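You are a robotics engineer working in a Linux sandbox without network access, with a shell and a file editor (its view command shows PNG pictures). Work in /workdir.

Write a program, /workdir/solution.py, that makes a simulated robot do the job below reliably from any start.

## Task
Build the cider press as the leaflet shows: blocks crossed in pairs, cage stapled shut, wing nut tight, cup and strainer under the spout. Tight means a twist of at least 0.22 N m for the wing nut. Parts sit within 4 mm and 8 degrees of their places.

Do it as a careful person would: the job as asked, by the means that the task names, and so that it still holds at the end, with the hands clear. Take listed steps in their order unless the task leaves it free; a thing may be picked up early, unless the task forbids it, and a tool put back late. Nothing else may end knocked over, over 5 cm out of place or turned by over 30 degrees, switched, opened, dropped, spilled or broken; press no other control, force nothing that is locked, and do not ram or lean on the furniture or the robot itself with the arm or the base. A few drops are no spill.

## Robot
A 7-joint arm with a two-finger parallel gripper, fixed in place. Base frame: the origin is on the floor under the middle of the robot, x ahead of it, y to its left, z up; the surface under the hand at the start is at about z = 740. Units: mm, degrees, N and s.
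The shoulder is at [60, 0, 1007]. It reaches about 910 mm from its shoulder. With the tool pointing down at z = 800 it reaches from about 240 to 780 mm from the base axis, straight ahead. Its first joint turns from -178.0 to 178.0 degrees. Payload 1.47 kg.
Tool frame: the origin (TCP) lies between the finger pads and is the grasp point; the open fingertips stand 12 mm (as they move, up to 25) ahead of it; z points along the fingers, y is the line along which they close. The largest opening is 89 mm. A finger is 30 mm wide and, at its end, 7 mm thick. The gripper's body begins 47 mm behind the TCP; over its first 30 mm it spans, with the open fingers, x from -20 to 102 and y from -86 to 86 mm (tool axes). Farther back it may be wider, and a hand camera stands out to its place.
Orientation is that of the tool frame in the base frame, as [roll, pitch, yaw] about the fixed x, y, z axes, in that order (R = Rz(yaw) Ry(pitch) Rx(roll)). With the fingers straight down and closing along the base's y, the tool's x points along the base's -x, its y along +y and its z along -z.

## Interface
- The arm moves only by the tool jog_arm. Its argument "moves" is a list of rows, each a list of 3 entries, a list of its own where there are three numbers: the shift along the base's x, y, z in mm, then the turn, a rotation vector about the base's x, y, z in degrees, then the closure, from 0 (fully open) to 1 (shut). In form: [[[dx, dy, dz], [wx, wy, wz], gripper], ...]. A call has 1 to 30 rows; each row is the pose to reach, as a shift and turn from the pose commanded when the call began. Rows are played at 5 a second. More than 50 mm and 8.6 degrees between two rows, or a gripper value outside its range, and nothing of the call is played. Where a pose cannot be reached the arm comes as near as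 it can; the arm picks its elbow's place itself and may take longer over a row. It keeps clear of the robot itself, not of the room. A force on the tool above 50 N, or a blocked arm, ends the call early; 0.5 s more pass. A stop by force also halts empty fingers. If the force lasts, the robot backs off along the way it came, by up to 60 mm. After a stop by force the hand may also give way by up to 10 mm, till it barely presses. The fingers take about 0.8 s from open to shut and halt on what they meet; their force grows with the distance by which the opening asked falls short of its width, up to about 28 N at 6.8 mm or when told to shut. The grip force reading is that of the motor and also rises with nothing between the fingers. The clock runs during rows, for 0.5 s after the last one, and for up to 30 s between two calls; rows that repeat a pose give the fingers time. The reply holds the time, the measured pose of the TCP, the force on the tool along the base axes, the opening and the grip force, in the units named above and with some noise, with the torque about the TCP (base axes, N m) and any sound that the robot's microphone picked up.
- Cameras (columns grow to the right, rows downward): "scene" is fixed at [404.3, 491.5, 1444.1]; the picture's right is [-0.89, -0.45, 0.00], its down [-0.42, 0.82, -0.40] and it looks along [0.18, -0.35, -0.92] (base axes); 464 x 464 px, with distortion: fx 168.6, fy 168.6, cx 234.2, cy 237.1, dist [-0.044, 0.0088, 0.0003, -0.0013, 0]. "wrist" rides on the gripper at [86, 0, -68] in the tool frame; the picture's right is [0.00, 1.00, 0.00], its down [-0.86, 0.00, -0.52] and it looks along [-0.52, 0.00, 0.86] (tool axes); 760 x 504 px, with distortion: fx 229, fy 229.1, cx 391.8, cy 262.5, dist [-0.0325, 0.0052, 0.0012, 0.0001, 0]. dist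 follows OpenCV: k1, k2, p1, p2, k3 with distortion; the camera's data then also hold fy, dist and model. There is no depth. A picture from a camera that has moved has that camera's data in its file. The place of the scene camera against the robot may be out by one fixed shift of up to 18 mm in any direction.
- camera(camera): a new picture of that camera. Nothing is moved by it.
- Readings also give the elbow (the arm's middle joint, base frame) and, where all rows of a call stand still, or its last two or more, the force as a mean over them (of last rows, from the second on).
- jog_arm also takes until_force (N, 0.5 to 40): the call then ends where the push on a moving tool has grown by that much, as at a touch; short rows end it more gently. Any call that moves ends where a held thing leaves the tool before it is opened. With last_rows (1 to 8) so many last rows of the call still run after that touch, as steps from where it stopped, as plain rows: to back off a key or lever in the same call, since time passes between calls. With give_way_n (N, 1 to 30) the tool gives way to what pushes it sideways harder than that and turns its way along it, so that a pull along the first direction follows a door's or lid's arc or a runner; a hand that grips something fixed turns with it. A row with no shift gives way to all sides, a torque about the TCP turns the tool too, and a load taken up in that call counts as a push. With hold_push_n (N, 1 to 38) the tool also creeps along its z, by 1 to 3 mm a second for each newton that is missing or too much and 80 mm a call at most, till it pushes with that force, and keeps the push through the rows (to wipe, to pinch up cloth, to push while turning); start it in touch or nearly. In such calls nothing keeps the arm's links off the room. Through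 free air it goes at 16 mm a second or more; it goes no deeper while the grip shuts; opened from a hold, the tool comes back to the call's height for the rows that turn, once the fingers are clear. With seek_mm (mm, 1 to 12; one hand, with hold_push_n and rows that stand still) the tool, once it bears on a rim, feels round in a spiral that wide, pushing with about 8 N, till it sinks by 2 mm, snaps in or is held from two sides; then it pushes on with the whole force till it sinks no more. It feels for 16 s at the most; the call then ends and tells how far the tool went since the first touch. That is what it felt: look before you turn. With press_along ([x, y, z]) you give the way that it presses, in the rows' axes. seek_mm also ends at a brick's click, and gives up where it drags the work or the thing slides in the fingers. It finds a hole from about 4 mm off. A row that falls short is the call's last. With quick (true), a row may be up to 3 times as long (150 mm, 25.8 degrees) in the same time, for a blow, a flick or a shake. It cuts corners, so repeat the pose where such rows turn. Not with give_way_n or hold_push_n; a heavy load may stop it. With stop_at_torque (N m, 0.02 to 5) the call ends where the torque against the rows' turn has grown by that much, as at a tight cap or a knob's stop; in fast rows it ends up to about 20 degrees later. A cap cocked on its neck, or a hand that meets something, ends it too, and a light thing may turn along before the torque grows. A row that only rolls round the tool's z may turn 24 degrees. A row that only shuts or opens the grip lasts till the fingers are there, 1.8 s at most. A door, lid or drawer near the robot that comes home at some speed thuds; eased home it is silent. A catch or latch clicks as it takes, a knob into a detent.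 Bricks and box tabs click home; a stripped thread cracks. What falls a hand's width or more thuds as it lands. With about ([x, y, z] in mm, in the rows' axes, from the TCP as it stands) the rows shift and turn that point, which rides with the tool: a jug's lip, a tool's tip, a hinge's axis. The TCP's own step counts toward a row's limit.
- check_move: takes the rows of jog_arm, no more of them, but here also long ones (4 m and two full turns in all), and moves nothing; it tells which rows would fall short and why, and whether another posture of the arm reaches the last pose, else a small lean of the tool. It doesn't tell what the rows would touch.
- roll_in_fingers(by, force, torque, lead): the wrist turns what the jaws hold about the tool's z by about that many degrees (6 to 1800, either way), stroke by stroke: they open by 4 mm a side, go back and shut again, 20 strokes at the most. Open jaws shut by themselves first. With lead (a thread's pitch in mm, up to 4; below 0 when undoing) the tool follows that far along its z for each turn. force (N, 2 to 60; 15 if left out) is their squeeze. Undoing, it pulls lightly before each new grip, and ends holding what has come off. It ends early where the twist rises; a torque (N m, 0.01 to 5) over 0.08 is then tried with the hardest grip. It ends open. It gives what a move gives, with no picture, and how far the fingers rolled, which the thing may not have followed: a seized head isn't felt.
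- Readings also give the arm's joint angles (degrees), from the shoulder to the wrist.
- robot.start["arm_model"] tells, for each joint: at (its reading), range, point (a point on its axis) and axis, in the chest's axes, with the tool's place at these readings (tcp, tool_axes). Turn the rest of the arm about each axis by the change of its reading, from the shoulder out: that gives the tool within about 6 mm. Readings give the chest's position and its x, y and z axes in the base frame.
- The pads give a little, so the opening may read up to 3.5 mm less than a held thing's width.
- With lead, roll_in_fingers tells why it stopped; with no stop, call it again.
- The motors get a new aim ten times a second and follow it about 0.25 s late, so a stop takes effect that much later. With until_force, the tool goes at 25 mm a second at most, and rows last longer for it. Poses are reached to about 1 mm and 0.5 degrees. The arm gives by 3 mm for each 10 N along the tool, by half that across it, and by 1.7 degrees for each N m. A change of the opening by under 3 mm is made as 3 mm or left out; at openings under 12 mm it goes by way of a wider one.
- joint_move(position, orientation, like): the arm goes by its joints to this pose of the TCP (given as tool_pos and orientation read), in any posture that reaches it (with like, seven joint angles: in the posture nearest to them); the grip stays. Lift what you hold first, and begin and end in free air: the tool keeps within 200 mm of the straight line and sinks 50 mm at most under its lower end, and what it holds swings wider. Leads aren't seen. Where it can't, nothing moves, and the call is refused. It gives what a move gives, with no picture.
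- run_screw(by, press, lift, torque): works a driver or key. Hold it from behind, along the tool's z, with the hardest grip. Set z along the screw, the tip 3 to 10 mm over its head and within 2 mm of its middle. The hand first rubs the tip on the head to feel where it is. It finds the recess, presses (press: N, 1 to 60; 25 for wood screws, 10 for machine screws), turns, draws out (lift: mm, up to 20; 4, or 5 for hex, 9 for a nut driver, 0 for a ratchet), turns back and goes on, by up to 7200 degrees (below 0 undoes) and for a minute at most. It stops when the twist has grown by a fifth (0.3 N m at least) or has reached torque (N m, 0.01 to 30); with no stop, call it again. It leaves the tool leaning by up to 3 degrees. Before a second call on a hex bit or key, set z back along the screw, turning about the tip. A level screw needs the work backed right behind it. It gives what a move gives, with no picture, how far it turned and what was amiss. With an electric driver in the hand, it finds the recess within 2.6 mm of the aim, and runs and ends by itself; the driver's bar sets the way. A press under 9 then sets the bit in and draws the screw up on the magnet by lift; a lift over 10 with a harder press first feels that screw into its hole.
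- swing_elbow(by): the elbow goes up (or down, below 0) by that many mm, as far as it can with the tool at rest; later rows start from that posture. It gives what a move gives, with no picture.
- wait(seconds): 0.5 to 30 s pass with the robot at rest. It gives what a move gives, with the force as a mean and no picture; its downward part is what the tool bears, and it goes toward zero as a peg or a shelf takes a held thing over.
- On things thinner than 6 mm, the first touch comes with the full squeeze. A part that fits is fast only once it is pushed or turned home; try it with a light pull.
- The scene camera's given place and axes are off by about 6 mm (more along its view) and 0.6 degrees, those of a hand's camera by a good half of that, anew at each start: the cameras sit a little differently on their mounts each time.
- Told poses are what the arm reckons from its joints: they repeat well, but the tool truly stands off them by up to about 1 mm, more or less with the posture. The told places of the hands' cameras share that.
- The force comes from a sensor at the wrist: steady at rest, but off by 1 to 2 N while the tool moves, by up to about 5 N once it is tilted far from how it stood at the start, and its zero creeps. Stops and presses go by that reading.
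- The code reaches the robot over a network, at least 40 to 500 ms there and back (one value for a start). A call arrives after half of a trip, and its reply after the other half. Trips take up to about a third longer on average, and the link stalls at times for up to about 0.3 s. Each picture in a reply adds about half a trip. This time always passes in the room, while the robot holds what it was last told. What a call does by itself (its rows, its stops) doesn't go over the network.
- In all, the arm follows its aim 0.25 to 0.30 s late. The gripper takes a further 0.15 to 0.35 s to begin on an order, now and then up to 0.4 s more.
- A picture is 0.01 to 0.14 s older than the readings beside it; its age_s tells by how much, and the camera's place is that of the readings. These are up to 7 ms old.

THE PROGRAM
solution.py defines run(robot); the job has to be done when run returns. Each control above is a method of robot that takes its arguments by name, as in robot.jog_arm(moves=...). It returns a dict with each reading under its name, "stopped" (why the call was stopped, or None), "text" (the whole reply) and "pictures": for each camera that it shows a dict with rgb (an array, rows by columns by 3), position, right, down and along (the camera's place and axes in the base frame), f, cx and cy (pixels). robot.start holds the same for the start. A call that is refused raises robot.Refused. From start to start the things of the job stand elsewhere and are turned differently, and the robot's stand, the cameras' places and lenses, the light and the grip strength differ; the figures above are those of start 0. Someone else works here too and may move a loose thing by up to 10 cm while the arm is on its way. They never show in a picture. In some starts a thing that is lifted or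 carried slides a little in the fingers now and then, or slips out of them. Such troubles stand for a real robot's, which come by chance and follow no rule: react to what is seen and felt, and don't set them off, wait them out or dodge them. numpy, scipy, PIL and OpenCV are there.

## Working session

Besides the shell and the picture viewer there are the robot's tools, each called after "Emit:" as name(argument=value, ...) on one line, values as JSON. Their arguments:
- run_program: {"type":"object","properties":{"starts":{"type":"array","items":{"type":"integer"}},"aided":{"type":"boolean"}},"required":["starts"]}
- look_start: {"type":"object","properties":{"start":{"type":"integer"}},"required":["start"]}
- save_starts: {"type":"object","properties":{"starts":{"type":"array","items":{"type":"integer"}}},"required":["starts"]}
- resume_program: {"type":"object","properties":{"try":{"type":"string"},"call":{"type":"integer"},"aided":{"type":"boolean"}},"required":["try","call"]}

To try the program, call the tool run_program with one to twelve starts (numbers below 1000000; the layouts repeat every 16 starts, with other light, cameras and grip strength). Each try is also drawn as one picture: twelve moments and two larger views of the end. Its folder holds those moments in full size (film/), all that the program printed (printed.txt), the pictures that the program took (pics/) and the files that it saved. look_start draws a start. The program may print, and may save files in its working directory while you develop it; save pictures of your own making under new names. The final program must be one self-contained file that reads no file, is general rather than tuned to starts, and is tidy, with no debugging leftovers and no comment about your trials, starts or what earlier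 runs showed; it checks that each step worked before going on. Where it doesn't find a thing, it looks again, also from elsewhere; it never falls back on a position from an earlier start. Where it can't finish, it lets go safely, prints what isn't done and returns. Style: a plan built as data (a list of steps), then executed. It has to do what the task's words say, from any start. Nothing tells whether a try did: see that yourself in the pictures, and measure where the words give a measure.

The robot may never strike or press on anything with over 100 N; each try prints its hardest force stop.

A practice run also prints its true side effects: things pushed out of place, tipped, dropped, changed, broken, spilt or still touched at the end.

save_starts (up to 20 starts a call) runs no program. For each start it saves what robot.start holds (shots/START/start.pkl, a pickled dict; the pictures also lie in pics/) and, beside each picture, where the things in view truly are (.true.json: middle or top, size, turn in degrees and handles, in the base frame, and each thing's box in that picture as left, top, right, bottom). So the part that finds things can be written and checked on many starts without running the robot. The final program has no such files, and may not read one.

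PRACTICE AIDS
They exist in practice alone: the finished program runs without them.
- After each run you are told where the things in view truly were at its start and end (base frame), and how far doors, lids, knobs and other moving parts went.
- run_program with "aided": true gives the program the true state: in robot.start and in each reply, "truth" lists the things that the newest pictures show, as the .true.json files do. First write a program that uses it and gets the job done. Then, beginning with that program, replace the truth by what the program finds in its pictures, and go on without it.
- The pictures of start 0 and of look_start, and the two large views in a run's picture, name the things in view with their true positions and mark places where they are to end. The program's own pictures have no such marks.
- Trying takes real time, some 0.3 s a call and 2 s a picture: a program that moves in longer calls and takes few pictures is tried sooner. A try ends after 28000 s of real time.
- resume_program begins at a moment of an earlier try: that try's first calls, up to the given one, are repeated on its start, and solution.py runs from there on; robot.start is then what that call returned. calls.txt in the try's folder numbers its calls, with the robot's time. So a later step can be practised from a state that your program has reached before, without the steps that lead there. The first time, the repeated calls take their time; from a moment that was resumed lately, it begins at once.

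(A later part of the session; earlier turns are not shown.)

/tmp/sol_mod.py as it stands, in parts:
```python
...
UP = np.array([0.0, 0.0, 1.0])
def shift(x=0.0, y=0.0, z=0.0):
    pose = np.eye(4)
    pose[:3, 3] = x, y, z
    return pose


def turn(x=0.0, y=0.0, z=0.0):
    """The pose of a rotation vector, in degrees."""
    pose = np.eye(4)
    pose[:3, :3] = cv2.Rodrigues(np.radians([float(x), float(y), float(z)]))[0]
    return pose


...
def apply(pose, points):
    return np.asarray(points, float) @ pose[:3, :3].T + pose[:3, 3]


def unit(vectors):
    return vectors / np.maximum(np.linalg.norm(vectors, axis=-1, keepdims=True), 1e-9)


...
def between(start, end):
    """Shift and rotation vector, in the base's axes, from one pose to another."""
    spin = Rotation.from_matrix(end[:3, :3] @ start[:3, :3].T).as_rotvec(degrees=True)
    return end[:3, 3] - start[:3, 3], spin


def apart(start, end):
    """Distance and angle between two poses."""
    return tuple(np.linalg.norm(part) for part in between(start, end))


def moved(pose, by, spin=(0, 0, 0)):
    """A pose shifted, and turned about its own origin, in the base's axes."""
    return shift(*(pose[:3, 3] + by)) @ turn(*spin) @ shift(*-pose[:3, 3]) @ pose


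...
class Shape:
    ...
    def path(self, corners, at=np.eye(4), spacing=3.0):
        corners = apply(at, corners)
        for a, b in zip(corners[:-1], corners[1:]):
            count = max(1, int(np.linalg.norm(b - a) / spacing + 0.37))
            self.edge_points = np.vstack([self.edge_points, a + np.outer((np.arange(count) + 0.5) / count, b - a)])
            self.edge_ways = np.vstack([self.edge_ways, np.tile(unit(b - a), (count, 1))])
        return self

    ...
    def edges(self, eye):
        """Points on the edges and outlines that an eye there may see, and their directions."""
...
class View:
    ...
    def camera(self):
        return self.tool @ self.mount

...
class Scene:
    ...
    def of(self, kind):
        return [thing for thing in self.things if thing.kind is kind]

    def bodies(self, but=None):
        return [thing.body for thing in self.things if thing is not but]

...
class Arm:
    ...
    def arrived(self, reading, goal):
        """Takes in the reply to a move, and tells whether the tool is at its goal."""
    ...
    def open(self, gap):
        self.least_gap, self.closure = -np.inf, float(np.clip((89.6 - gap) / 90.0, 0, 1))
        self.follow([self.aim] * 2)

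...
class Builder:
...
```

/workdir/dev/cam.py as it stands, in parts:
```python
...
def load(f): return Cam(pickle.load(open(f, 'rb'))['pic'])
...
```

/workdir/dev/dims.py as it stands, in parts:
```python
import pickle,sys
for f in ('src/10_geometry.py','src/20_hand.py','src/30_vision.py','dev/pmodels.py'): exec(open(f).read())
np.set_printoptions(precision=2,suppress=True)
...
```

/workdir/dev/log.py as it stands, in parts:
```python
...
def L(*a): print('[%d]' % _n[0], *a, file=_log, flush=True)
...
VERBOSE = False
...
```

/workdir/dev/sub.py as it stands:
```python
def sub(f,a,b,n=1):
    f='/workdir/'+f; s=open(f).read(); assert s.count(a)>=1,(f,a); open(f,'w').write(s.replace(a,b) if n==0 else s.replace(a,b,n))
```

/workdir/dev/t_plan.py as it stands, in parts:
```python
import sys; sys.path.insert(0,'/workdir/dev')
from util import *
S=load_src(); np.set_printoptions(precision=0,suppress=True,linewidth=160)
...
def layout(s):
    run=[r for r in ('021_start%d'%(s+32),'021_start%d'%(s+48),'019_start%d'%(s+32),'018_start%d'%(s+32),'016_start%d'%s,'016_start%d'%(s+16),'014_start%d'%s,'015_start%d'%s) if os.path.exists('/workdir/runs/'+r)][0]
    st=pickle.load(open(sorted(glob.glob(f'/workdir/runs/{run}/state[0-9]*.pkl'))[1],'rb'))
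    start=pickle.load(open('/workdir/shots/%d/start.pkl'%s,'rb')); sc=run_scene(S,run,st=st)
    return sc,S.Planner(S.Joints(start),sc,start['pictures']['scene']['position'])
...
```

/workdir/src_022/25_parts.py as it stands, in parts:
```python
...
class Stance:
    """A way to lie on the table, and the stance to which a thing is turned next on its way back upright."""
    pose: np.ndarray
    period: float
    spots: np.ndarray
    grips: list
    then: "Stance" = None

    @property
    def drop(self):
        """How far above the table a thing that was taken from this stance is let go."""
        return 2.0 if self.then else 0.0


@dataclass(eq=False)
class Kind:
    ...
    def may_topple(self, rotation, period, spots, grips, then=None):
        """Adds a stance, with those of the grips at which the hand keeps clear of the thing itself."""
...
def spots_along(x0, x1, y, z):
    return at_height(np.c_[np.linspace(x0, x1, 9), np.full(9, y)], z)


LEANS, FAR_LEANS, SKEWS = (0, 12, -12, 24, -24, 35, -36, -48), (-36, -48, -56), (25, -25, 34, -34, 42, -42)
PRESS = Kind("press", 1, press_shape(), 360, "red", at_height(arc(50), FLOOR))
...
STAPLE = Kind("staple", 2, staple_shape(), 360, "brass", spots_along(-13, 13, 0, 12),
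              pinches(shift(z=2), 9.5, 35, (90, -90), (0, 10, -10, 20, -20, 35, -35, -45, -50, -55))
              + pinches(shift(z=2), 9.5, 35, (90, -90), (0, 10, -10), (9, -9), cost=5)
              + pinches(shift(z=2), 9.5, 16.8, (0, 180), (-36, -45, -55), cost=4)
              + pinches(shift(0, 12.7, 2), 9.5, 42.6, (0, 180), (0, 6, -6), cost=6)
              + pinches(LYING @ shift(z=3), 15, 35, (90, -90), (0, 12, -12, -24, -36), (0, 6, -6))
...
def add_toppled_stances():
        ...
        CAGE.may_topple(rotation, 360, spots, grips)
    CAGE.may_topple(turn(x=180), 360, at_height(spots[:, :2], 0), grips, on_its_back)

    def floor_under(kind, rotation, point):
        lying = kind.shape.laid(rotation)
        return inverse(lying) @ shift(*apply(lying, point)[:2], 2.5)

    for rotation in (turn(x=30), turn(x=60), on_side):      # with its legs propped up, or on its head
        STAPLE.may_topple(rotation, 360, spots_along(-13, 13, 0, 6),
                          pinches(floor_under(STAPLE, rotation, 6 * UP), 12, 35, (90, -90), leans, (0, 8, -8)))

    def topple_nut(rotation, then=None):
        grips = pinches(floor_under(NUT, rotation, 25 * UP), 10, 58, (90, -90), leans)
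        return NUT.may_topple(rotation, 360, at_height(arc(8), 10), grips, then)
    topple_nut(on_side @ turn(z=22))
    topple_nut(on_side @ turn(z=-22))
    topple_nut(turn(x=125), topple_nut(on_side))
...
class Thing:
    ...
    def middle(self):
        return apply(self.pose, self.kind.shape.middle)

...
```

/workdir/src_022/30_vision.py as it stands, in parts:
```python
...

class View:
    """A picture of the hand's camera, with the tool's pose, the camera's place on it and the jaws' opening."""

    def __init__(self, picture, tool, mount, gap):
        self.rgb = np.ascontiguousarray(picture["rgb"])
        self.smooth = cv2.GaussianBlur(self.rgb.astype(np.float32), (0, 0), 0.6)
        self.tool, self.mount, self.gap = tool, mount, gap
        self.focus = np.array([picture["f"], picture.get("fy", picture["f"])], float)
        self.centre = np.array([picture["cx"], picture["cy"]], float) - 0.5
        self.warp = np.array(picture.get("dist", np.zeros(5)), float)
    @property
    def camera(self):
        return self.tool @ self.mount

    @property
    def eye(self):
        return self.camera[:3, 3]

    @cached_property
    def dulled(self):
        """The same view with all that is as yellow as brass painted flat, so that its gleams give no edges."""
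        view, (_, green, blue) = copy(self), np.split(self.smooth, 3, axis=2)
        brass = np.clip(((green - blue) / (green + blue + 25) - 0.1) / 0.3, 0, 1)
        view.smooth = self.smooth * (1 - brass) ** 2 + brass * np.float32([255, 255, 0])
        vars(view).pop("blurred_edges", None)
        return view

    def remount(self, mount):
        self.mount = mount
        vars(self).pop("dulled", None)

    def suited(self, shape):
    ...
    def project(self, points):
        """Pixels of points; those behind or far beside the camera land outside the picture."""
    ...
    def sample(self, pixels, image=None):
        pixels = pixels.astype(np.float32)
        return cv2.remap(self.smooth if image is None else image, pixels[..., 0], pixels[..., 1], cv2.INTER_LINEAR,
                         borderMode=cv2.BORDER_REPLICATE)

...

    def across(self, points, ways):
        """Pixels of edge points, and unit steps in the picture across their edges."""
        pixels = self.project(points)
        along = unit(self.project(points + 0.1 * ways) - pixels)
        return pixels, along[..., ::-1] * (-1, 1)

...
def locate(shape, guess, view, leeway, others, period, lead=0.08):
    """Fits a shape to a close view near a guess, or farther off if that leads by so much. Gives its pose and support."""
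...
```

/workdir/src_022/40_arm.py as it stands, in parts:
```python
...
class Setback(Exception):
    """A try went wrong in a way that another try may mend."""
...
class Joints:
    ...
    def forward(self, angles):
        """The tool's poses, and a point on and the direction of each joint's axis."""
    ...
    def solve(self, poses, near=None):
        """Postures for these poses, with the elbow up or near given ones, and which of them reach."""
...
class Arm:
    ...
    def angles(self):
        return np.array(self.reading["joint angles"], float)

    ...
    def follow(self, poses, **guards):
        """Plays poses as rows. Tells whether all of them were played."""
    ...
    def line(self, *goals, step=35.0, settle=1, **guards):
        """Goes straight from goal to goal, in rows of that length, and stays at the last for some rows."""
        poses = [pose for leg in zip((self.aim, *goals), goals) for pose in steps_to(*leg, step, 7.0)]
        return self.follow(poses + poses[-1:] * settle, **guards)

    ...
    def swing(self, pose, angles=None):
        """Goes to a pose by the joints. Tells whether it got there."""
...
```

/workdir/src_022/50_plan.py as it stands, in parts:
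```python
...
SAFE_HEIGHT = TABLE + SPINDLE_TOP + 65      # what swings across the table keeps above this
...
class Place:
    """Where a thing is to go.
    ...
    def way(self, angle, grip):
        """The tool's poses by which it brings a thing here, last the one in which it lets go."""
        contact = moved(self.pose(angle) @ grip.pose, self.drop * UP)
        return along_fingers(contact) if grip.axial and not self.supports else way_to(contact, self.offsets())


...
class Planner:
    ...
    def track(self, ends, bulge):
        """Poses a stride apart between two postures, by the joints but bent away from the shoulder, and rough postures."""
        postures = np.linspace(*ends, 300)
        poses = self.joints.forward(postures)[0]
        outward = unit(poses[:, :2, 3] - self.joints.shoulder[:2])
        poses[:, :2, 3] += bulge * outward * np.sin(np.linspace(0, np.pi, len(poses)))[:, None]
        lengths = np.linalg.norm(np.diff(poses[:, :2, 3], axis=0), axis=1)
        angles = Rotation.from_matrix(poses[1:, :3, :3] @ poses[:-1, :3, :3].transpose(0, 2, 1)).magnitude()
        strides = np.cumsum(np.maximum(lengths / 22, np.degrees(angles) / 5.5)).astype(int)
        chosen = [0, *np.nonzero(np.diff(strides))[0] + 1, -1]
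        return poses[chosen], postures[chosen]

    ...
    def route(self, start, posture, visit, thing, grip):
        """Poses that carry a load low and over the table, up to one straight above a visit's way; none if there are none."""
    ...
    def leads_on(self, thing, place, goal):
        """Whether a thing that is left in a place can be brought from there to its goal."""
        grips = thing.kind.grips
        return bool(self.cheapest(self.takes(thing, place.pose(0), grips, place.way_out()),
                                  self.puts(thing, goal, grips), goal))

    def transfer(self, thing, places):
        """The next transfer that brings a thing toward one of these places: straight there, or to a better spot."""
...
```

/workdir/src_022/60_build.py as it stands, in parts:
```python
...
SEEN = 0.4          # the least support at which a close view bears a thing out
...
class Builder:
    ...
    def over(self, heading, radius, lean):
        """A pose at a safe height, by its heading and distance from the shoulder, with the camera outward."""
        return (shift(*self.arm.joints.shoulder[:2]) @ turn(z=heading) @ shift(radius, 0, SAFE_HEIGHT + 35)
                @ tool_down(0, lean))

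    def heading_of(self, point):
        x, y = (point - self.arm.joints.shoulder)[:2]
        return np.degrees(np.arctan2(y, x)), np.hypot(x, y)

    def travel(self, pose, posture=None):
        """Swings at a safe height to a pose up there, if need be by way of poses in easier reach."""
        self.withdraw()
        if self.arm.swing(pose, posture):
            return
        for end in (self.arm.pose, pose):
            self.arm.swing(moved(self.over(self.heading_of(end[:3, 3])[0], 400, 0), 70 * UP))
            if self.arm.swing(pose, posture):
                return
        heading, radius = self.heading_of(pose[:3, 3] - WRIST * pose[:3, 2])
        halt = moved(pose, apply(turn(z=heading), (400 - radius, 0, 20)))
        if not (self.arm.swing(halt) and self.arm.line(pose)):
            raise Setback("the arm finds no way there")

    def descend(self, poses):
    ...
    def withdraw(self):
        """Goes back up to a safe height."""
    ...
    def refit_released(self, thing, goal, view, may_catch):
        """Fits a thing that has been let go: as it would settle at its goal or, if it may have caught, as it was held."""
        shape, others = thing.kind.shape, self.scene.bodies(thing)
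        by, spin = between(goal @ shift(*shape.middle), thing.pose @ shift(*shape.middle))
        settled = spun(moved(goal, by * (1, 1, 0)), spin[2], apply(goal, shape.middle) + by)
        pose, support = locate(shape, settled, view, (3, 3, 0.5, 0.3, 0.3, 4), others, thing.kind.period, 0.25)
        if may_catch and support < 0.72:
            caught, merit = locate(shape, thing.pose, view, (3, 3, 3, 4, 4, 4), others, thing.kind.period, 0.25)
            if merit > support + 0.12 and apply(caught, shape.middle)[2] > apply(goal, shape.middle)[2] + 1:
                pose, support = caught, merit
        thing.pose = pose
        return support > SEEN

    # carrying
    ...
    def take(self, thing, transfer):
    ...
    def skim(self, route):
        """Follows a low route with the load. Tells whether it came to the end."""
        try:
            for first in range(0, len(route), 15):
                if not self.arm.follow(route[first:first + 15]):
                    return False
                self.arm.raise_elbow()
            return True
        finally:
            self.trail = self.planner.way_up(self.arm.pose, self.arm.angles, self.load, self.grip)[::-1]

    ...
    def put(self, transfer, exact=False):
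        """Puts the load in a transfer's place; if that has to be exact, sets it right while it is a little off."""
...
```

```bash
cd /workdir; cat > /tmp/p9.py <<'EOF'
import sys; sys.path.insert(0,'/workdir/dev')
from sub import sub
sub('src/30_vision.py','''    @cached_property
    def dulled(self):
        """The same view with all that is as yellow as brass painted flat, so that its gleams give no edges."""
        view, (_, green, blue) = copy(self), np.split(self.smooth, 3, axis=2)
        brass = np.clip(((green - blue) / (green + blue + 25) - 0.1) / 0.3, 0, 1)
        view.smooth''','''    @cached_property
    def dulled(self):
        """The same view with all that is as yellow as brass painted flat, so that its gleams give no edges."""
        view, brass = copy(self), brassiness(self.smooth)
        view.smooth''')
sub('src/30_vision.py','''class View:
''','''def brassiness(image):
    """How nearly each pixel is as yellow as brass (0 to 1)."""
    _, green, blue = np.split(image, 3, axis=2)
    return np.clip(((green - blue) / (green + blue + 25) - 0.1) / 0.3, 0, 1)


class View:
''')
sub('src/30_vision.py','''    def across(self, points, ways):''','''    def shows_brass(self, points):
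        return np.median(brassiness(self.sample(self.project(points)[None]))) > 0.7

    def across(self, points, ways):''')
sub('src/25_parts.py','''LEANS, FAR_LEANS, SKEWS''','''STAPLE_HEAD = spots_along(-13, 13, 0, 6)
LEANS, FAR_LEANS, SKEWS''')
sub('src/25_parts.py','''STAPLE.may_topple(rotation, 360, spots_along(-13, 13, 0, 6),''','''STAPLE.may_topple(rotation, 360, STAPLE_HEAD,''')
sub('src/60_build.py','''        pose, support = locate(shape, settled, view, (3, 3, 0.5, 0.3, 0.3, 4), others, thing.kind.period, 0.25)
        if may_catch and support < 0.72:
            caught, merit = locate(shape, thing.pose, view, (3, 3, 3, 4, 4, 4), others, thing.kind.period, 0.25)
            if merit > support + 0.12 and apply(caught, shape.middle)[2] > apply(goal, shape.middle)[2] + 1:
                pose, support = caught, merit
        thing.pose = pose
        return support > SEEN
''','''        pinned = may_catch and thing.kind is STAPLE     # if it is down at all, its holes keep it at its goal
        pose, support = locate(shape, goal if pinned else settled, view, (3, 3, 0.5, 0.3, 0.3, 4), others, period, 0.25)
        if apart(goal, pose)[0] > 2.5 if pinned else may_catch and support < 0.72:
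            caught, merit = locate(shape, thing.pose, view, (3, 3, 3, 4, 4, 4), others, period, 0.25)
            higher = apply(caught, shape.middle)[2] > apply(goal, shape.middle)[2] + 1
            if higher and merit > support + (0 if pinned else 0.12):
                pose, support = caught, merit
        thing.pose = pose
        return support > SEEN and (thing.kind is not STAPLE or view.shows_brass(apply(pose, STAPLE_HEAD)))
''')
sub('src/60_build.py','''        shape, others = thing.kind.shape, self.scene.bodies(thing)
        by, spin = between(goal @''','''        shape, period, others = thing.kind.shape, thing.kind.period, self.scene.bodies(thing)
        by, spin = between(goal @''')
sub('src/50_plan.py','''        postures = np.linspace(*ends, 300)
''','''        postures = np.linspace(*ends, 300)
        if ends[:, 5].prod() < 0:       # the wrist passes its straight posture in the arm's own plane, or it would turn over
            postures[:, 4] *= np.clip(2 * (postures[:, 5:6] / ends[:, 5]).max(1) - 1, 0, 1)
''')
sub('src/60_build.py','''                if not self.arm.follow(route[first:first + 15]):
''','''                if not self.arm.follow(route[first:first + 15]) or self.arm.turned_over:
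''')
sub('src/40_arm.py','''    @property
    def twist(self):''','''    @property
    def turned_over(self):
        """Whether the shoulder or the wrist has gone over to its other way of reaching a pose."""
        return abs(self.angles[2]) > 80 or abs(self.angles[4]) > 115

    @property
    def twist(self):''')
sub('src/60_build.py','''        if not (self.arm.swing(halt) and self.arm.line(pose)):
            raise Setback("the arm finds no way there")
''','''        if not ((self.arm.swing(halt) or self.unwind() and self.arm.swing(halt)) and self.arm.line(pose)):
            raise Setback("the arm finds no way there")
''')
sub('src/60_build.py','''    def travel(self, pose, posture=None):
        """Swings at a safe height to a pose up there, if need be by way of poses in easier reach."""
        self.withdraw()
''','''    def easy_pose(self, pose):
        return moved(self.over(self.heading_of(pose[:3, 3])[0], 400, 0), 70 * UP)

    def unwind(self):
        """Brings the arm back to an easy posture in short swings, each at a safe height. Tells whether it got there."""
        joints = self.arm.joints
        postures = np.linspace(self.arm.angles, joints.solve([self.easy_pose(self.arm.pose)])[0][0], 6)[1:]
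        poses = joints.forward(postures)[0]
        poses[:, 2, 3] = np.maximum(poses[:, 2, 3], SAFE_HEIGHT + 60)
        return [self.arm.swing(pose, posture) for pose, posture in zip(poses, postures)][-1]

    def travel(self, pose, posture=None):
        """Swings at a safe height to a pose up there, if need be by way of poses in easier reach."""
        self.withdraw()
        if self.arm.turned_over:
            self.unwind()
''')
sub('src/60_build.py','''            self.arm.swing(moved(self.over(self.heading_of(end[:3, 3])[0], 400, 0), 70 * UP))
''','''            self.arm.swing(self.easy_pose(end))
''')
EOF
python /tmp/p9.py
cat > dev/t_sing.py <<'EOF'
import sys; sys.path.insert(0,'/workdir/dev')
from t_plan import *
for s in map(int,sys.argv[1:]):
    sc,pl=layout(s); press=sc.of(S.PRESS)[0].pose; out=[]
    for st in S.PLAN:
        if st.action!="install": continue
        loose=sorted([t for t in sc.of(st.kind) if not t.built],key=lambda t:abs(np.hypot(t.middle[0]-60,t.middle[1])-480))
        th=loose[0]
        pc=S.Place([sc.of(S.PRESS)[0]],lambda:press@st.pose,st.period,st.approach,lying=S.LYING if st.kind is S.STAPLE else np.eye(4))
        if st.kind is S.STAPLE:
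            r=sc.of(S.REST)[0]; sl=[S.Place([r],lambda x=x:r.pose@S.shift(x,0,S.REST_TOP)@S.turn(z=90),180,((0,0,23),),drop=14,lying=S.LYING,most_lean=58) for x in(24,-24)]
            sl=[p for p in sl if pl.leads_on(th,p,pc)]
            for _ in range(3):
                tr=pl.transfer(th,sl)
                q0=pl.joints.solve([tr.take.way[0]],[tr.take.posture])[0][0]
                rt=pl.route(tr.take.way[0],q0,tr.put,th,tr.grip)
                q1=pl.joints.solve([tr.put.way[0]],[tr.put.posture])[0][0]
                if q0[5]*q1[5]<0 and rt:
                    P=np.array(rt); w=P[:,:3,3]-S.WRIST*P[:,:3,2]-pl.joints.shoulder
                    q=pl.joints.solve(P,np.linspace(q0,q1,len(P)))[0]; ax=pl.joints.forward(q)[2]
                    n=S.unit(np.cross(w,S.UP)); dl=np.degrees(np.arcsin((n*P[:,:3,2]).sum(1)))
                    inp=np.degrees(np.arcsin((np.cross(ax[:,4],P[:,:3,2])*n).sum(1)))
                    i=np.argmin(abs(inp)); out.append('x%d/%d d%.0f h%.0f'%(i,len(P),dl[i],P[i,2,3]-740))
                elif not rt: out.append('HIGH')
                th.pose=tr.place.pose(tr.put.angle)
                if tr.place in sl: break
        th.pose=pc.pose(0); th.built=True
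        if st.name=='staple 2': break
    print(s,out,flush=True)
EOF
bash dev/par.sh dev/t_sing.py; python dev/t_63.py
```

```text
0 ['x16/53 d-0 h221']
1 []
2 []
3 []
4 []
5 []
6 []
7 ['x11/28 d-0 h90']
8 []
9 []
10 []
11 []
12 ['x7/28 d0 h106', 'HIGH', 'x10/43 d0 h233']
13 []
14 []
15 ['x9/42 d1 h258']
022_start47 -55 35 3.6638698873704447 [ 632. -422.  805.] [ 31. -21.  -0. 147.   6.  -1.  -6.] [-42.  14.   0.  90.  29.  52. 125.]
0 [492. 251. 832.] [ 7.  4. -6.] [ 30.  24.  -0. 154.  -2. -54.   0.]
3 [528. 229. 911.] [ 7.  4. -6.] [ 27.   7.  -0. 153.   1. -33.   4.]
6 [582. 191. 916.] [ 7.  2. -6.] [ 22.   9.  -0. 145.   6. -25.   9.]
9 [633. 147. 930.] [ 7.  2. -7.] [ 18.  11.  -0. 136.  13. -15.  11.]
12 [679.  99. 955.] [ 7.  1. -7.] [ 12.  12.  -3. 126.  -3.  -4.  33.]
15 [714.  45. 930.] [ 7.  0. -7.] [  8.  20.  -3. 118.   8.   0.  31.]
18 [737. -16. 927.] [ 6. -0. -8.] [  2.  23.  -3. 111.   5.   6.  41.]
21 [749. -81. 920.] [ 6. -1. -8.] [ -4.  27.  -3. 105.   4.  12.  50.]
24 [ 751. -146.  938.] [ 5. -1. -8.] [-9. 28. -3. 98.  3. 20. 58.]
27 [ 741. -212.  923.] [ 5. -2. -9.] [-15.  31.  -3.  94.   3.  24.  66.]
30 [ 720. -275.  895.] [ 4. -2. -9.] [-20.  35.  -3.  92.   3.  25.  74.]
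33 [ 690. -334.  842.] [ 4. -2. -9.] [-25.  40.  -3.  91.   4.  24.  81.]
36 [ 672. -362.  842.] [ 4. -2. -9.] [-28.  40.  -3.  90.  11.  26.  88.]
39 [ 655. -385.  842.] [ 4. -1. -9.] [-31.  40.  -3.  90.  20.  28.  94.]
42 [ 643. -402.  841.] [ 5. -1. -9.] [-34.  40.  -3.  89.  31.  29.  98.]
45 [ 634. -416.  839.] [ 5. -0. -8.] [-36.  41.  -3.  89.  43.  30. 101.]
022_start63 -55 35 4.185343840500511 [ 632. -419.  805.] [ 28. -21.   0. 147. -17.  -1.  17.] [-42.  14.   0.  90.  29.  52. 125.]
0 [502. 260. 825.] [ 7.  4. -6.] [ 32.  27.   1. 151.   5. -53.  -0.]
3 [538. 207. 915.] [ 7.  3. -6.] [ 27.   5.   1. 152.  12. -29.   4.]
6 [570. 150. 963.] [ 7.  2. -7.] [ 27.  -2.   1. 143.  53. -13. -22.]
9 [598.  91. 980.] [ 7.  1. -7.] [  7.  -4.   2. 141.   0.  -1.  33.]
12 [619.  27. 996.] [ 6.  0. -8.] [  1.  -4.   2. 135.   1.   8.  41.]
15 [634. -35. 988.] [ 6. -0. -8.] [ -6.   0.   2. 130.   0.  13.  50.]
18 [ 644. -101.  957.] [ 6. -1. -8.] [-12.   7.   2. 126.  -0.  14.  60.]
21 [ 649. -167.  907.] [ 5. -1. -9.] [-18.  15.   2. 121.  -1.  12.  69.]
24 [ 648. -233.  830.] [ 4. -2. -9.] [-24.  28.   2. 116.  -4.   8.  79.]
27 [ 641. -298.  831.] [ 4. -2. -9.] [-29.  31.   2. 108.  -3.  15.  86.]
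30 [ 634. -332.  838.] [ 4. -2. -9.] [-32.  32.   2. 104.   7.  19.  90.]
33 [ 630. -359.  842.] [ 4. -1. -9.] [-35.  34.   2. 100.  16.  23.  95.]
36 [ 628. -386.  841.] [ 5. -1. -9.] [-38.  36.   2.  96.  28.  26.  99.]
39 [ 630. -407.  839.] [ 5. -0. -9.] [-40.  39.   2.  92.  39.  28. 102.]
```

```bash
cd /workdir; grep -c REFUSED <(awk '/skim False/{exit} {print}' runs/022_start47/log.txt) <(awk '/skim False/{exit} {print}' runs/022_start63/log.txt); sed -n 402,412p runs/022_start47/calls.txt; tail -2 runs/022_start63/calls.txt; cat > dev/exp_unwind.py <<'EOF'
def _run(robot):
    print(list(robot.start), list(robot.start.get('pictures', {})))
    st = dict(robot.start); st['pictures'] = {c: robot.camera(camera=c)['pictures'][c] for c in ('wrist', 'scene')}
    robot.start = st
    b = Builder(robot); _B[0] = b
    global VERBOSE; VERBOSE = True
    b.arm.closure = 1.0
    L('q', b.arm.angles, b.arm.pose[:3, 3], b.arm.turned_over)
    _sw = b.arm.swing
    def sw(p, q=None):
        r = _sw(p, q); L(' swing', r, p[:3, 3], q, '->', b.arm.angles); return r
    b.arm.swing = sw
    b.travel(b.over(-30, 450, 0))
    print(open('log.txt').read())
EOF
bash dev/build.sh dev/log.py dev/exp_unwind.py; cat dev/build.sh
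```

```text
/dev/fd/63:0
/dev/fd/62:0
402 800.6 s jog_arm
403 804.5 s jog_arm
404 805.5 s swing_elbow
405 808.2 s jog_arm
406 809.7 s jog_arm
407 810.8 s jog_arm
408 883.0 s jog_arm
409 884.5 s jog_arm
410 886.0 s jog_arm
378 968.7 s jog_arm
379 971.2 s jog_arm
2359 solution.py
#!/bin/bash
# usage: dev/build.sh [extra files appended]
cd /workdir; cat src/[0-9]*.py "$@" > solution.py; python3 -m py_compile solution.py && wc -l solution.py
```

Emit:
resume_program(try="022_start47", call=407)

```text
start 47: the program ran to its end; ended at 816 s after 18 calls; force stops 0; side effects: cider staple1 is still touched; picture: runs/023_start47/film.png
truly, at the start (base frame, mm): drain disc middle [463.0, 191.0, 752.0], turned 109.0 degrees; half-moon board middle [469.0, 365.0, 753.0], turned 116.0 degrees; half-moon board middle [611.0, 278.0, 753.0], turned 168.0 degrees; press block middle [363.0, 405.0, 750.0], turned -92.0 degrees; press block middle [410.0, 514.0, 750.0], turned -144.0 degrees; press block middle [298.0, 527.0, 750.0], turned 96.0 degrees; press block middle [524.0, 518.0, 750.0], turned -120.0 degrees; press block middle [639.0, 422.0, 750.0], turned -96.0 degrees; press block middle [726.0, 457.0, 750.0], turned -21.0 degrees; cage half middle [726.0, 39.0, 787.0], turned 173.0 degrees; cage half middle [600.0, -272.0, 787.0], turned -90.0 degrees; cage staple middle [459.0, -556.0, 746.0], turned 62.0 degrees; cage staple middle [673.0, -168.0, 746.0], turned -134.0 degrees; red pressure plate middle [508.0, -388.0, 749.0], turned -65.0 degrees; thrust washer middle [461.0, -489.0, 750.0], turned -106.0 degrees; juice cup middle [371.0, -188.0, 767.0], turned 123.0 degrees
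truly, at the end (base frame, mm): press block middle [510.0, 18.0, 910.0], turned -180.0 degrees; press block middle [511.0, -38.0, 910.0], turned -180.0 degrees; press block middle [482.0, -11.0, 930.0], turned -90.0 degrees; press block middle [538.0, -10.0, 930.0], turned -90.0 degrees; cage half middle [511.0, -52.0, 891.0], turned -90.0 degrees; cage half middle [511.0, 32.0, 891.0], turned 90.0 degrees; cage staple middle [459.0, -556.0, 746.0], turned 62.0 degrees; cage staple middle [782.0, -429.0, 1121.0], turned 92.0 degrees; red pressure plate middle [508.0, -388.0, 749.0], turned -65.0 degrees; thrust washer middle [461.0, -489.0, 750.0], turned -106.0 degrees; juice cup middle [371.0, -188.0, 767.0], turned 123.0 degrees; juice strainer middle [384.0, -399.0, 748.0], turned -146.0 degrees; wing nut middle [550.0, -548.0, 758.0], turned -161.0 degrees; cider press leaflet middle [834.0, -333.0, 873.0], turned -88.0 degrees; staple holder middle [630.0, -420.0, 756.0], turned -90.0 degrees
['stopped', 'text', 't', 'tool_pos', 'orientation', 'wrist_force', 'torque', 'finger_gap', 'gripper_force', 'joint angles', 'elbow', 'out of reach, approached as far as the arm can', "joints allow a turn about the tool's z of", 'chest position', 'chest axes', 'pictures', 'arm_model'] []
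crashed
```

Emit:
resume_program(try="022_start63", call=375)

```text
start 63: the program ran to its end; ended at 863 s after 8 calls; force stops 0; side effects: cider staple1 is still touched; picture: runs/024_start63/film.png
truly, at the start (base frame, mm): drain disc middle [462.0, 191.0, 752.0], turned 109.0 degrees; half-moon board middle [469.0, 365.0, 753.0], turned 116.0 degrees; half-moon board middle [611.0, 278.0, 753.0], turned 168.0 degrees; press block middle [362.0, 405.0, 750.0], turned -92.0 degrees; press block middle [410.0, 514.0, 750.0], turned -144.0 degrees; press block middle [298.0, 527.0, 750.0], turned 96.0 degrees; press block middle [524.0, 519.0, 750.0], turned -120.0 degrees; press block middle [639.0, 422.0, 750.0], turned -96.0 degrees; press block middle [726.0, 457.0, 750.0], turned -21.0 degrees; cage half middle [726.0, 40.0, 787.0], turned 173.0 degrees; cage half middle [600.0, -272.0, 787.0], turned -90.0 degrees; cage staple middle [459.0, -556.0, 746.0], turned 62.0 degrees; cage staple middle [673.0, -168.0, 746.0], turned -134.0 degrees; red pressure plate middle [508.0, -388.0, 749.0], turned -65.0 degrees; thrust washer middle [461.0, -489.0, 750.0], turned -106.0 degrees; juice cup middle [371.0, -188.0, 767.0], turned 123.0 degrees
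truly, at the end (base frame, mm): drain disc middle [511.0, -11.0, 856.0], turned 52.0 degrees; half-moon board middle [510.0, 25.0, 867.0], turned 89.0 degrees; half-moon board middle [511.0, -44.0, 867.0], turned -89.0 degrees; press block middle [537.0, -9.0, 890.0], turned 89.0 degrees; press block middle [510.0, 17.0, 910.0], turned 179.0 degrees; press block middle [482.0, -10.0, 890.0], turned 89.0 degrees; press block middle [511.0, -38.0, 910.0], turned 179.0 degrees; press block middle [482.0, -9.0, 930.0], turned -90.0 degrees; press block middle [538.0, -9.0, 930.0], turned -90.0 degrees; cage half middle [510.0, -52.0, 891.0], turned -90.0 degrees; cage half middle [510.0, 31.0, 891.0], turned 90.0 degrees; cage staple middle [459.0, -556.0, 746.0], turned 62.0 degrees; cage staple middle [443.0, -221.0, 1056.0], turned -120.0 degrees; red pressure plate middle [508.0, -388.0, 749.0], turned -65.0 degrees; thrust washer middle [461.0, -489.0, 750.0], turned -106.0 degrees; juice cup middle [371.0, -188.0, 767.0], turned 123.0 degrees
['stopped', 'text', 't', 'tool_pos', 'orientation', 'wrist_force', 'torque', 'finger_gap', 'gripper_force', 'joint angles', 'elbow', 'out of reach, approached as far as the arm can', "joints allow a turn about the tool's z of", 'chest position', 'chest axes', 'pictures', 'arm_model'] []
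[2] q [-175.3  -39.2  131.3   95.7  -58.6  -37.6  175.7] [ 746.3 -246.5 1022.4] True
[3]    joint_move  [ 751.8 -229.8 1191.2] F [ 1.4 -1.5 -1.6] gap 36.1 
[3]  swing True [ 752.1 -229.7 1190.9] [-144.2  -33.9  105.    96.3  -46.9  -11.3  140.6] -> [-144.3  -33.6  105.2   96.1  -48.4  -11.   141.7]
[4]    joint_move  [ 670.8 -218.5 1333.1] F [ 1.2 -1.5 -0.9] gap 36.1 
[4]  swing True [ 670.5 -218.8 1333.5] [-113.1  -28.6   78.8   96.9  -35.2   15.   105.4] -> [-113.3  -29.4   78.5   97.3  -32.8   14.2  104. ]
[5]    joint_move  [ 566.5 -232.8 1350.9] F [ 0.6 -1.3 -0.5] gap 36.1 
[5]  swing True [ 566.3 -232.5 1351.2] [-82.  -23.2  52.5  97.6 -23.4  41.2  70.3] -> [-80.7 -22.5  51.9  97.5 -25.   41.7  71. ]
[6]    joint_move  [ 496.3 -216.8 1260.2] F [ 0.6 -1.1 -0.7] gap 36.1 
[6]  swing True [ 496.4 -216.8 1260.3] [-50.9 -17.9  26.3  98.2 -11.7  67.5  35.1] -> [-51.3 -18.2  26.5  98.5 -11.4  67.2  35. ]
[7]    joint_move  [ 436.2 -135.2 1156.7] F [ 0.6 -0.5 -0.8] gap 36.1 
[7]  swing True [ 436.3 -135.1 1157.4] [-19.8 -12.6   0.   98.8  -0.   93.8   0. ] -> [-19.1 -12.6  -0.6  98.9  -0.1  93.8   0.2]
[8]    joint_move  [ 449.6 -223.9 1087.6] F [ 0.7 -0.2 -1. ] gap 36.1 
[8]  swing True [ 449.6 -224.9 1087.4] None -> [-23.5  -5.5  -6.  103.2  -0.6  82.4   0.5]
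```

```bash
cd /workdir; cut -c1-220 runs/023_start47/log.txt; grep -n -i 'out of reach' runs/023_start47/*.txt | head -3
```

```text
[2] q [-50.4  80.5  97.6  24.5  99.1 -71.1 -36.4] [ 629.8 -381.1  883. ] True
[3]    joint_move  [ 755.1 -419.4 1128.9] F [-0.5 -0.4 -0.4] gap 36.1 
[3]  swing True [ 755.2 -419.2 1128.8] [-47.1  61.9  78.1  39.4  79.3 -38.1 -29.1] -> [-47.4  61.   75.8  40.8  80.1 -37.4 -27.4]
[4] REFUSED joint_move it found no way there; nothing moved
[4]  swing False [ 820.6 -257.8 1332.9] [-43.8  43.3  58.6  54.2  59.5  -5.1 -21.8] -> [-47.4  61.   75.8  40.8  80.1 -37.4 -27.4]
[5] REFUSED joint_move it found no way there; nothing moved
[5]  swing False [ 797.4 -104.7 1316.5] [-40.4  24.6  39.   69.1  39.6  27.8 -14.6] -> [-47.4  61.   75.8  40.8  80.1 -37.4 -27.4]
[6] REFUSED joint_move it found no way there; nothing moved
[6]  swing False [ 658.4 -134.7 1208.4] [-37.1   6.   19.5  84.   19.8  60.8  -7.3] -> [-47.4  61.   75.8  40.8  80.1 -37.4 -27.4]
[7] REFUSED joint_move it found no way there; nothing moved
[7]  swing False [ 392.5 -222.4 1157.4] [-33.8 -12.6  -0.   98.8  -0.   93.8   0. ] -> [-47.4  61.   75.8  40.8  80.1 -37.4 -27.4]
[8] REFUSED joint_move it found no way there; nothing moved
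[8]  swing False [ 449.7 -225.  1087.4] None -> [-47.4  61.   75.8  40.8  80.1 -37.4 -27.4]
[9] REFUSED joint_move it found no way there; nothing moved
[9]  swing False [ 402.5 -206.6 1157.4] None -> [-47.4  61.   75.8  40.8  80.1 -37.4 -27.4]
[10] REFUSED joint_move it found no way there; nothing moved
[10]  swing False [ 449.7 -225.  1087.4] None -> [-47.4  61.   75.8  40.8  80.1 -37.4 -27.4]
[11] REFUSED joint_move it found no way there; nothing moved
[11]  swing False [ 406.4 -200.  1157.4] None -> [-47.4  61.   75.8  40.8  80.1 -37.4 -27.4]
[12] REFUSED joint_move it found no way there; nothing moved
[12]  swing False [ 449.7 -225.  1087.4] None -> [-47.4  61.   75.8  40.8  80.1 -37.4 -27.4]
[13] REFUSED joint_move it found no way there; nothing moved
[13]  swing False [ 406.4 -200.  1107.4] None -> [-47.4  61.   75.8  40.8  80.1 -37.4 -27.4]
[14] REFUSED joint_move it found no way there; nothing moved
[14]  swing False [ 816.6 -294.5 1301.8] [-44.1  46.3  60.6  52.4  64.1 -11.2 -21.9] -> [-47.4  61.   75.8  40.8  80.1 -37.4 -27.4]
[15] REFUSED joint_move it found no way there; nothing moved
[15]  swing False [ 820.1 -140.5 1338.5] [-40.9  31.6  45.5  64.   48.1  15.1 -16.4] -> [-47.4  61.   75.8  40.8  80.1 -37.4 -27.4]
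[16] REFUSED joint_move it found no way there; nothing moved
[16]  swing False [ 758.   -84.5 1267.9] [-37.6  16.8  30.3  75.6  32.   41.3 -11. ] -> [-47.4  61.   75.8  40.8  80.1 -37.4 -27.4]
[17] REFUSED joint_move it found no way there; nothing moved
[17]  swing False [ 617.  -137.8 1191.1] [-34.4   2.1  15.2  87.2  16.   67.5  -5.5] -> [-47.4  61.   75.8  40.8  80.1 -37.4 -27.4]
[18] REFUSED joint_move it found no way there; nothing moved
[18]  swing False [ 402.5 -206.6 1157.4] [-31.1 -12.6  -0.   98.8  -0.   93.8   0. ] -> [-47.4  61.   75.8  40.8  80.1 -37.4 -27.4]
[18] SETBACK in travel : the arm finds no way there
[18] Traceback (most recent call last):
  File "solution.py", line 2342, in run
    try: _run(_Robot(robot))
         ~~~~^^^^^^^^^^^^^^^
  File "solution.py", line 2358, in _run
    b.travel(b.over(-30, 450, 0))
    ~~~~~~~~^^^^^^^^^^^^^^^^^^^^^
  File "solution.py", line 2295, in g
    try: out = f(self, *a, **k)
               ~^^^^^^^^^^^^^^^
  File "solution.py", line 1787, in travel
    raise Setback("the arm finds no way there")
<run_path>.Setback: the arm finds no way there

[18] END real=1428
runs/023_start47/printed.txt:1:['stopped', 'text', 't', 'tool_pos', 'orientation', 'wrist_force', 'torque', 'finger_gap', 'gripper_force', 'joint angles', 'elbow', 'out of reach, approached as far as the arm can', "joints allow a turn about the tool's z of", 'chest position', 'chest axes', 'pictures', 'arm_model'] []
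```

```bash
cd /workdir; cat > dev/exp_unwind2.py <<'EOF'
def _run(robot):
    print(robot.start['text'][-700:])
    st = dict(robot.start); st['pictures'] = {c: robot.camera(camera=c)['pictures'][c] for c in ('wrist', 'scene')}
    robot.start = st
    b = Builder(robot); _B[0] = b
    global VERBOSE; VERBOSE = True
    b.arm.closure = 1.0; J = b.arm.joints
    def sw(q, like=True):
        p = J.forward(np.array([q], float))[0][0]
        o = Rotation.from_matrix(p[:3, :3]).as_euler("xyz", degrees=True)
        try:
            r = robot.joint_move(position=p[:3, 3].tolist(), orientation=o.tolist(), **(dict(like=list(map(float, q))) if like else {}))
            b.arm.arrived(r, p); L(' ok', np.array(q), '->', b.arm.angles, r['elbow']); return True
        except robot.Refused: L(' no', np.array(q), p[:3, 3])
    sw([-47.1, 61.9, 78.1, 39.4, 79.3, -38.1, -29.1])
    for j, d in ((0, 8), (1, -10), (2, -10), (3, 10), (4, -10), (5, 10), (5, 10), (5, 10), (5, 10), (5, 10), (5, 10), (3, 20), (1, -20), (2, -30), (4, -30)):
        q = b.arm.angles; q[j] += d; sw(q)
    print(open('log.txt').read())
EOF
bash dev/build.sh dev/log.py dev/exp_unwind2.py
```

```text
2363 solution.py
```

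Emit:
resume_program(try="022_start47", call=407)

```text
start 47: the program ran to its end; ended at 834 s after 18 calls; force stops 0; side effects: cider staple1 is still touched; picture: runs/025_start47/film.png
truly, at the start (base frame, mm): drain disc middle [463.0, 191.0, 752.0], turned 109.0 degrees; half-moon board middle [469.0, 365.0, 753.0], turned 116.0 degrees; half-moon board middle [611.0, 278.0, 753.0], turned 168.0 degrees; press block middle [363.0, 405.0, 750.0], turned -92.0 degrees; press block middle [410.0, 514.0, 750.0], turned -144.0 degrees; press block middle [298.0, 527.0, 750.0], turned 96.0 degrees; press block middle [524.0, 518.0, 750.0], turned -120.0 degrees; press block middle [639.0, 422.0, 750.0], turned -96.0 degrees; press block middle [726.0, 457.0, 750.0], turned -21.0 degrees; cage half middle [726.0, 39.0, 787.0], turned 173.0 degrees; cage half middle [600.0, -272.0, 787.0], turned -90.0 degrees; cage staple middle [459.0, -556.0, 746.0], turned 62.0 degrees; cage staple middle [673.0, -168.0, 746.0], turned -134.0 degrees; red pressure plate middle [508.0, -388.0, 749.0], turned -65.0 degrees; thrust washer middle [461.0, -489.0, 750.0], turned -106.0 degrees; juice cup middle [371.0, -188.0, 767.0], turned 123.0 degrees
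truly, at the end (base frame, mm): press block middle [510.0, 18.0, 910.0], turned -180.0 degrees; press block middle [511.0, -38.0, 910.0], turned -180.0 degrees; press block middle [482.0, -11.0, 930.0], turned -90.0 degrees; press block middle [538.0, -10.0, 930.0], turned -90.0 degrees; cage half middle [511.0, -52.0, 891.0], turned -90.0 degrees; cage half middle [511.0, 32.0, 891.0], turned 90.0 degrees; cage staple middle [459.0, -556.0, 746.0], turned 62.0 degrees; cage staple middle [833.0, -175.0, 1169.0], turned -96.0 degrees; red pressure plate middle [508.0, -388.0, 749.0], turned -65.0 degrees; thrust washer middle [461.0, -489.0, 750.0], turned -106.0 degrees; juice cup middle [371.0, -188.0, 767.0], turned 123.0 degrees; juice strainer middle [384.0, -399.0, 748.0], turned -146.0 degrees; wing nut middle [550.0, -548.0, 758.0], turned -161.0 degrees; cider press leaflet middle [834.0, -333.0, 873.0], turned -88.0 degrees
4 1230.7] F [0.1 0.3 0.5] gap 36.1 
[6]  ok [-40.8  50.5  65.4  42.9  79.9 -36.7 -25.6] -> [-40.7  50.5  65.3  42.8  80.  -36.8 -25.8] [272.9, -120.0, 1175.8]
[7]    joint_move  [ 793.5 -292.  1175.2] F [ 0.2 -0.3  0. ] gap 36.1 
[7]  ok [-40.7  50.5  65.3  52.8  80.  -36.8 -25.8] -> [-40.6  50.4  64.9  53.   79.5 -36.7 -24.9] [273.1, -120.1, 1177.1]
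[8]    joint_move  [ 791.1 -310.1 1207.8] F [-0.3  0.  -0.1] gap 36.1 
[8]  ok [-40.6  50.4  64.9  53.   69.5 -36.7 -24.9] -> [-40.2  48.7  61.2  54.   71.6 -35.  -23. ] [269.9, -118.1, 1182.0]
[9]    joint_move  [ 820.2 -278.6 1223.5] F [-0.4 -0.4 -0.3] gap 36.1 
[9]  ok [-40.2  48.7  61.2  54.   71.6 -25.  -23. ] -> [-39.7  47.8  58.8  55.   70.6 -24.5 -20. ] [270.1, -115.7, 1184.0]
[10]    joint_move  [ 842.2 -245.3 1236. ] F [ 0.  -1.3 -1. ] gap 36.1 
[10]  ok [-39.7  47.8  58.8  55.   70.6 -14.5 -20. ] -> [-40.1  47.9  59.2  55.5  69.5 -14.7 -19. ] [269.1, -117.0, 1184.1]
[11]    joint_move  [ 858.3 -206.  1250. ] F [ 0.  -0.5  0.1] gap 36.1 
[11]  ok [-40.1  47.9  59.2  55.5  69.5  -4.7 -19. ] -> [-40.8  48.8  61.5  55.5  68.4  -5.6 -19.9] [269.9, -119.9, 1181.2]
[12]    joint_move  [ 866.5 -165.3 1266. ] F [ 0.  -0.3 -0.4] gap 36.1 
[12]  ok [-40.8  48.8  61.5  55.5  68.4   4.4 -19.9] -> [-41.3  49.3  62.9  55.7  67.2   4.  -19.7] [269.0, -122.0, 1179.9]
[13]    joint_move  [ 867.2 -124.1 1280.4] F [-0.4 -0.6 -0.2] gap 36.1 
[13]  ok [-41.3  49.3  62.9  55.7  67.2  14.  -19.7] -> [-41.8  49.9  64.2  55.9  65.6  13.4 -19.3] [268.8, -123.9, 1177.9]
[14]    joint_move  [ 859.9  -83.4 1294.5] F [0.  0.2 0.1] gap 36.1 
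[14]  ok [-41.8  49.9  64.2  55.9  65.6  23.4 -19.3] -> [-42.4  50.6  65.9  56.1  64.2  22.8 -19.1] [270.0, -125.9, 1175.9]
[15]    joint_move  [ 841.8   63.2 1145.7] F [ 0.4 -0.6  0. ] gap 36.1 
[15]  ok [-42.4  50.6  65.9  76.1  64.2  22.8 -19.1] -> [-42.1  50.   64.9  76.   65.5  23.3 -19.7] [269.1, -125.0, 1178.1]
[16]    joint_move  [ 783.1  114.8 1321.5] F [ 0.  -0.3 -0.1] gap 36.1 
[16]  ok [-42.1  30.   64.9  76.   65.5  23.3 -19.7] -> [-41.5  29.5  63.6  75.8  66.1  23.8 -19.5] [214.9, -74.0, 1250.2]
[17]    joint_move  [ 812.5 -177.7 1199.4] F [ 0.2 -0.1 -0.5] gap 36.1 
[17]  ok [-41.5  29.5  33.6  75.8  66.1  23.8 -19.5] -> [-40.7  29.3  32.6  75.7  66.4  24.  -19.2] [216.1, -97.0, 1241.0]
[18]    joint_move  [ 809.  -183.4 1185.2] F [-0.1 -0.3 -0.2] gap 36.1 
[18]  ok [-40.7  29.3  32.6  75.7  36.4  24.  -19.2] -> [-38.7  28.8  29.6  75.4  39.   24.8 -20.5] [218.1, -92.9, 1242.0]
```

```bash
cd /workdir; head -12 runs/025_start47/log.txt | cut -c1-200; head -30 runs/025_start47/printed.txt | cut -c1-250; python - <<'EOF'
import pickle,numpy as np
s=pickle.load(open('/workdir/shots/15/start.pkl','rb')); print(s['pictures']['scene']['position'], s['arm_model']['range'])
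EOF
```

```text
[3]    joint_move  [ 755.1 -418.6 1128.6] F [ 0.   0.1 -0.5] gap 36.1 
[3]  ok [-47.1  61.9  78.1  39.4  79.3 -38.1 -29.1] -> [-48.1  61.   76.4  41.7  79.8 -37.3 -26.9] [272.9, -160.9, 1137.9]
[4]    joint_move  [ 806.5 -318.9 1128. ] F [-0.2 -1.3 -0.4] gap 36.1 
[4]  ok [-40.1  61.   76.4  41.7  79.8 -37.3 -26.9] -> [-40.3  60.6  75.3  42.2  80.4 -36.8 -26.3] [293.1, -130.7, 1139.0]
[5]    joint_move  [ 781.2 -299.  1259.9] F [-0.6 -0.9 -0.1] gap 36.1 
[5]  ok [-40.3  50.6  75.3  42.2  80.4 -36.8 -26.3] -> [-40.8  50.5  75.4  42.9  79.9 -36.7 -25.6] [271.2, -114.9, 1182.9]
[6]    joint_move  [ 765.6 -353.4 1230.7] F [0.1 0.3 0.5] gap 36.1 
[6]  ok [-40.8  50.5  65.4  42.9  79.9 -36.7 -25.6] -> [-40.7  50.5  65.3  42.8  80.  -36.8 -25.8] [272.9, -120.0, 1175.8]
[7]    joint_move  [ 793.5 -292.  1175.2] F [ 0.2 -0.3  0. ] gap 36.1 
[7]  ok [-40.7  50.5  65.3  52.8  80.  -36.8 -25.8] -> [-40.6  50.4  64.9  53.   79.5 -36.7 -24.9] [273.1, -120.1, 1177.1]
[8]    joint_move  [ 791.1 -310.1 1207.8] F [-0.3  0.  -0.1] gap 36.1 
[8]  ok [-40.6  50.4  64.9  53.   69.5 -36.7 -24.9] -> [-40.2  48.7  61.2  54.   71.6 -35.  -23. ] [269.9, -118.1, 1182.0]
t: 810.8
tool_pos: [629.8, -381.1, 883.0]
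orientation: [-170.9, 31.7, -167.4]
wrist_force: [0.3, -0.2, -0.3]
torque: [0.03, 0.08, 0.04]
finger_gap: 36.1
gripper_force: 27.9
joint angles: [-50.4, 80.5, 97.6, 24.5, 99.1, -71.1, -36.4]
elbow: [283.0, -189.0, 1062.0]
out of reach, approached as far as the arm can: row 2 (row 2: the arm is stretched; short by 8.0 mm and 0.0 degrees)
joints allow a turn about the tool's z of: [210.0, -140.0]
chest position: [0.0, -0.0, 1006.9]
chest axes: [[1.0, 0.0, 0.0], [0.0, 1.0, 0.0], [0.0, 0.0, 1.0]]
[3]    joint_move  [ 755.1 -418.6 1128.6] F [ 0.   0.1 -0.5] gap 36.1 
[3]  ok [-47.1  61.9  78.1  39.4  79.3 -38.1 -29.1] -> [-48.1  61.   76.4  41.7  79.8 -37.3 -26.9] [272.9, -160.9, 1137.9]
[4]    joint_move  [ 806.5 -318.9 1128. ] F [-0.2 -1.3 -0.4] gap 36.1 
[4]  ok [-40.1  61.   76.4  41.7  79.8 -37.3 -26.9] -> [-40.3  60.6  75.3  42.2  80.4 -36.8 -26.3] [293.1, -130.7, 1139.0]
[5]    joint_move  [ 781.2 -299.  1259.9] F [-0.6 -0.9 -0.1] gap 36.1 
[5]  ok [-40.3  50.6  75.3  42.2  80.4 -36.8 -26.3] -> [-40.8  50.5  75.4  42.9  79.9 -36.7 -25.6] [271.2, -114.9, 1182.9]
[6]    joint_move  [ 765.6 -353.4 1230.7] F [0.1 0.3 0.5] gap 36.1 
[6]  ok [-40.8  50.5  65.4  42.9  79.9 -36.7 -25.6] -> [-40.7  50.5  65.3  42.8  80.  -36.8 -25.8] [272.9, -120.0, 1175.8]
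[7]    joint_move  [ 793.5 -292.  1175.2] F [ 0.2 -0.3  0. ] gap 36.1 
[7]  ok [-40.7  50.5  65.3  52.8  80.  -36.8 -25.8] -> [-40.6  50.4  64.9  53.   79.5 -36.7 -24.9] [273.1, -120.1, 1177.1]
[8]    joint_move  [ 791.1 -310.1 1207.8] F [-0.3  0.  -0.1] gap 36.1 
[8]  ok [-40.6  50.4  64.9  53.   69.5 -36.7 -24.9] -> [-40.2  48.7  61.2  54.   71.6 -35.  -23. ] [269.9, -118.1, 1182.0]
[9]    joint_move  [ 820.2 -278.6 1223.5] F [-0.4 -0.4 -0.3] gap 36.1 
[9]  ok [-40.2  48.7  61.2  54.   71.6 -25.  -23. ] -> [-39.7  47.8  58.8  55.   70.6 -24.5 -20. ] [270.1, -115.7, 1184.0]
[10]    joint_move  [ 842.2 -245.3 1236. ] F [ 0.  -1.3 -1. ] gap 36.1 
[10]  ok [-39.7  47.8  58.8  55.   70.6 -14.5 -20. ] -> [-40.1  47.9  59.2  55.5  69.5 -14.7 -19. ] [269.1, -117.0, 1184.1]
[11]    joint_move  [ 858.3 -206.  1250. ] F [ 0.  -0.5  0.1] gap 36.1 
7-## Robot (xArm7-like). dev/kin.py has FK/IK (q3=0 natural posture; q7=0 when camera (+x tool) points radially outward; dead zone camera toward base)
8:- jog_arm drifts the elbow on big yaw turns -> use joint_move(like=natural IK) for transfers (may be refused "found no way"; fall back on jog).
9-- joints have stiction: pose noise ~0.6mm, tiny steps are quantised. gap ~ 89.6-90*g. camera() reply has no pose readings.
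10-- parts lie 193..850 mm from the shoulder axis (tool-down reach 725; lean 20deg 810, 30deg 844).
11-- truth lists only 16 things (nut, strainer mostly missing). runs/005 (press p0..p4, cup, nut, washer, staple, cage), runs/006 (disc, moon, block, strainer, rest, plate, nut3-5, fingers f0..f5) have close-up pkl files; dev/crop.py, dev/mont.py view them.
--
[ 228.3 -635.4 1449. ] [[-175.0, 175.0], [-116.0, 118.0], [-175.0, 175.0], [-3.0, 181.0], [-175.0, 175.0], [-95.0, 178.0], [-175.0, 175.0]]
```

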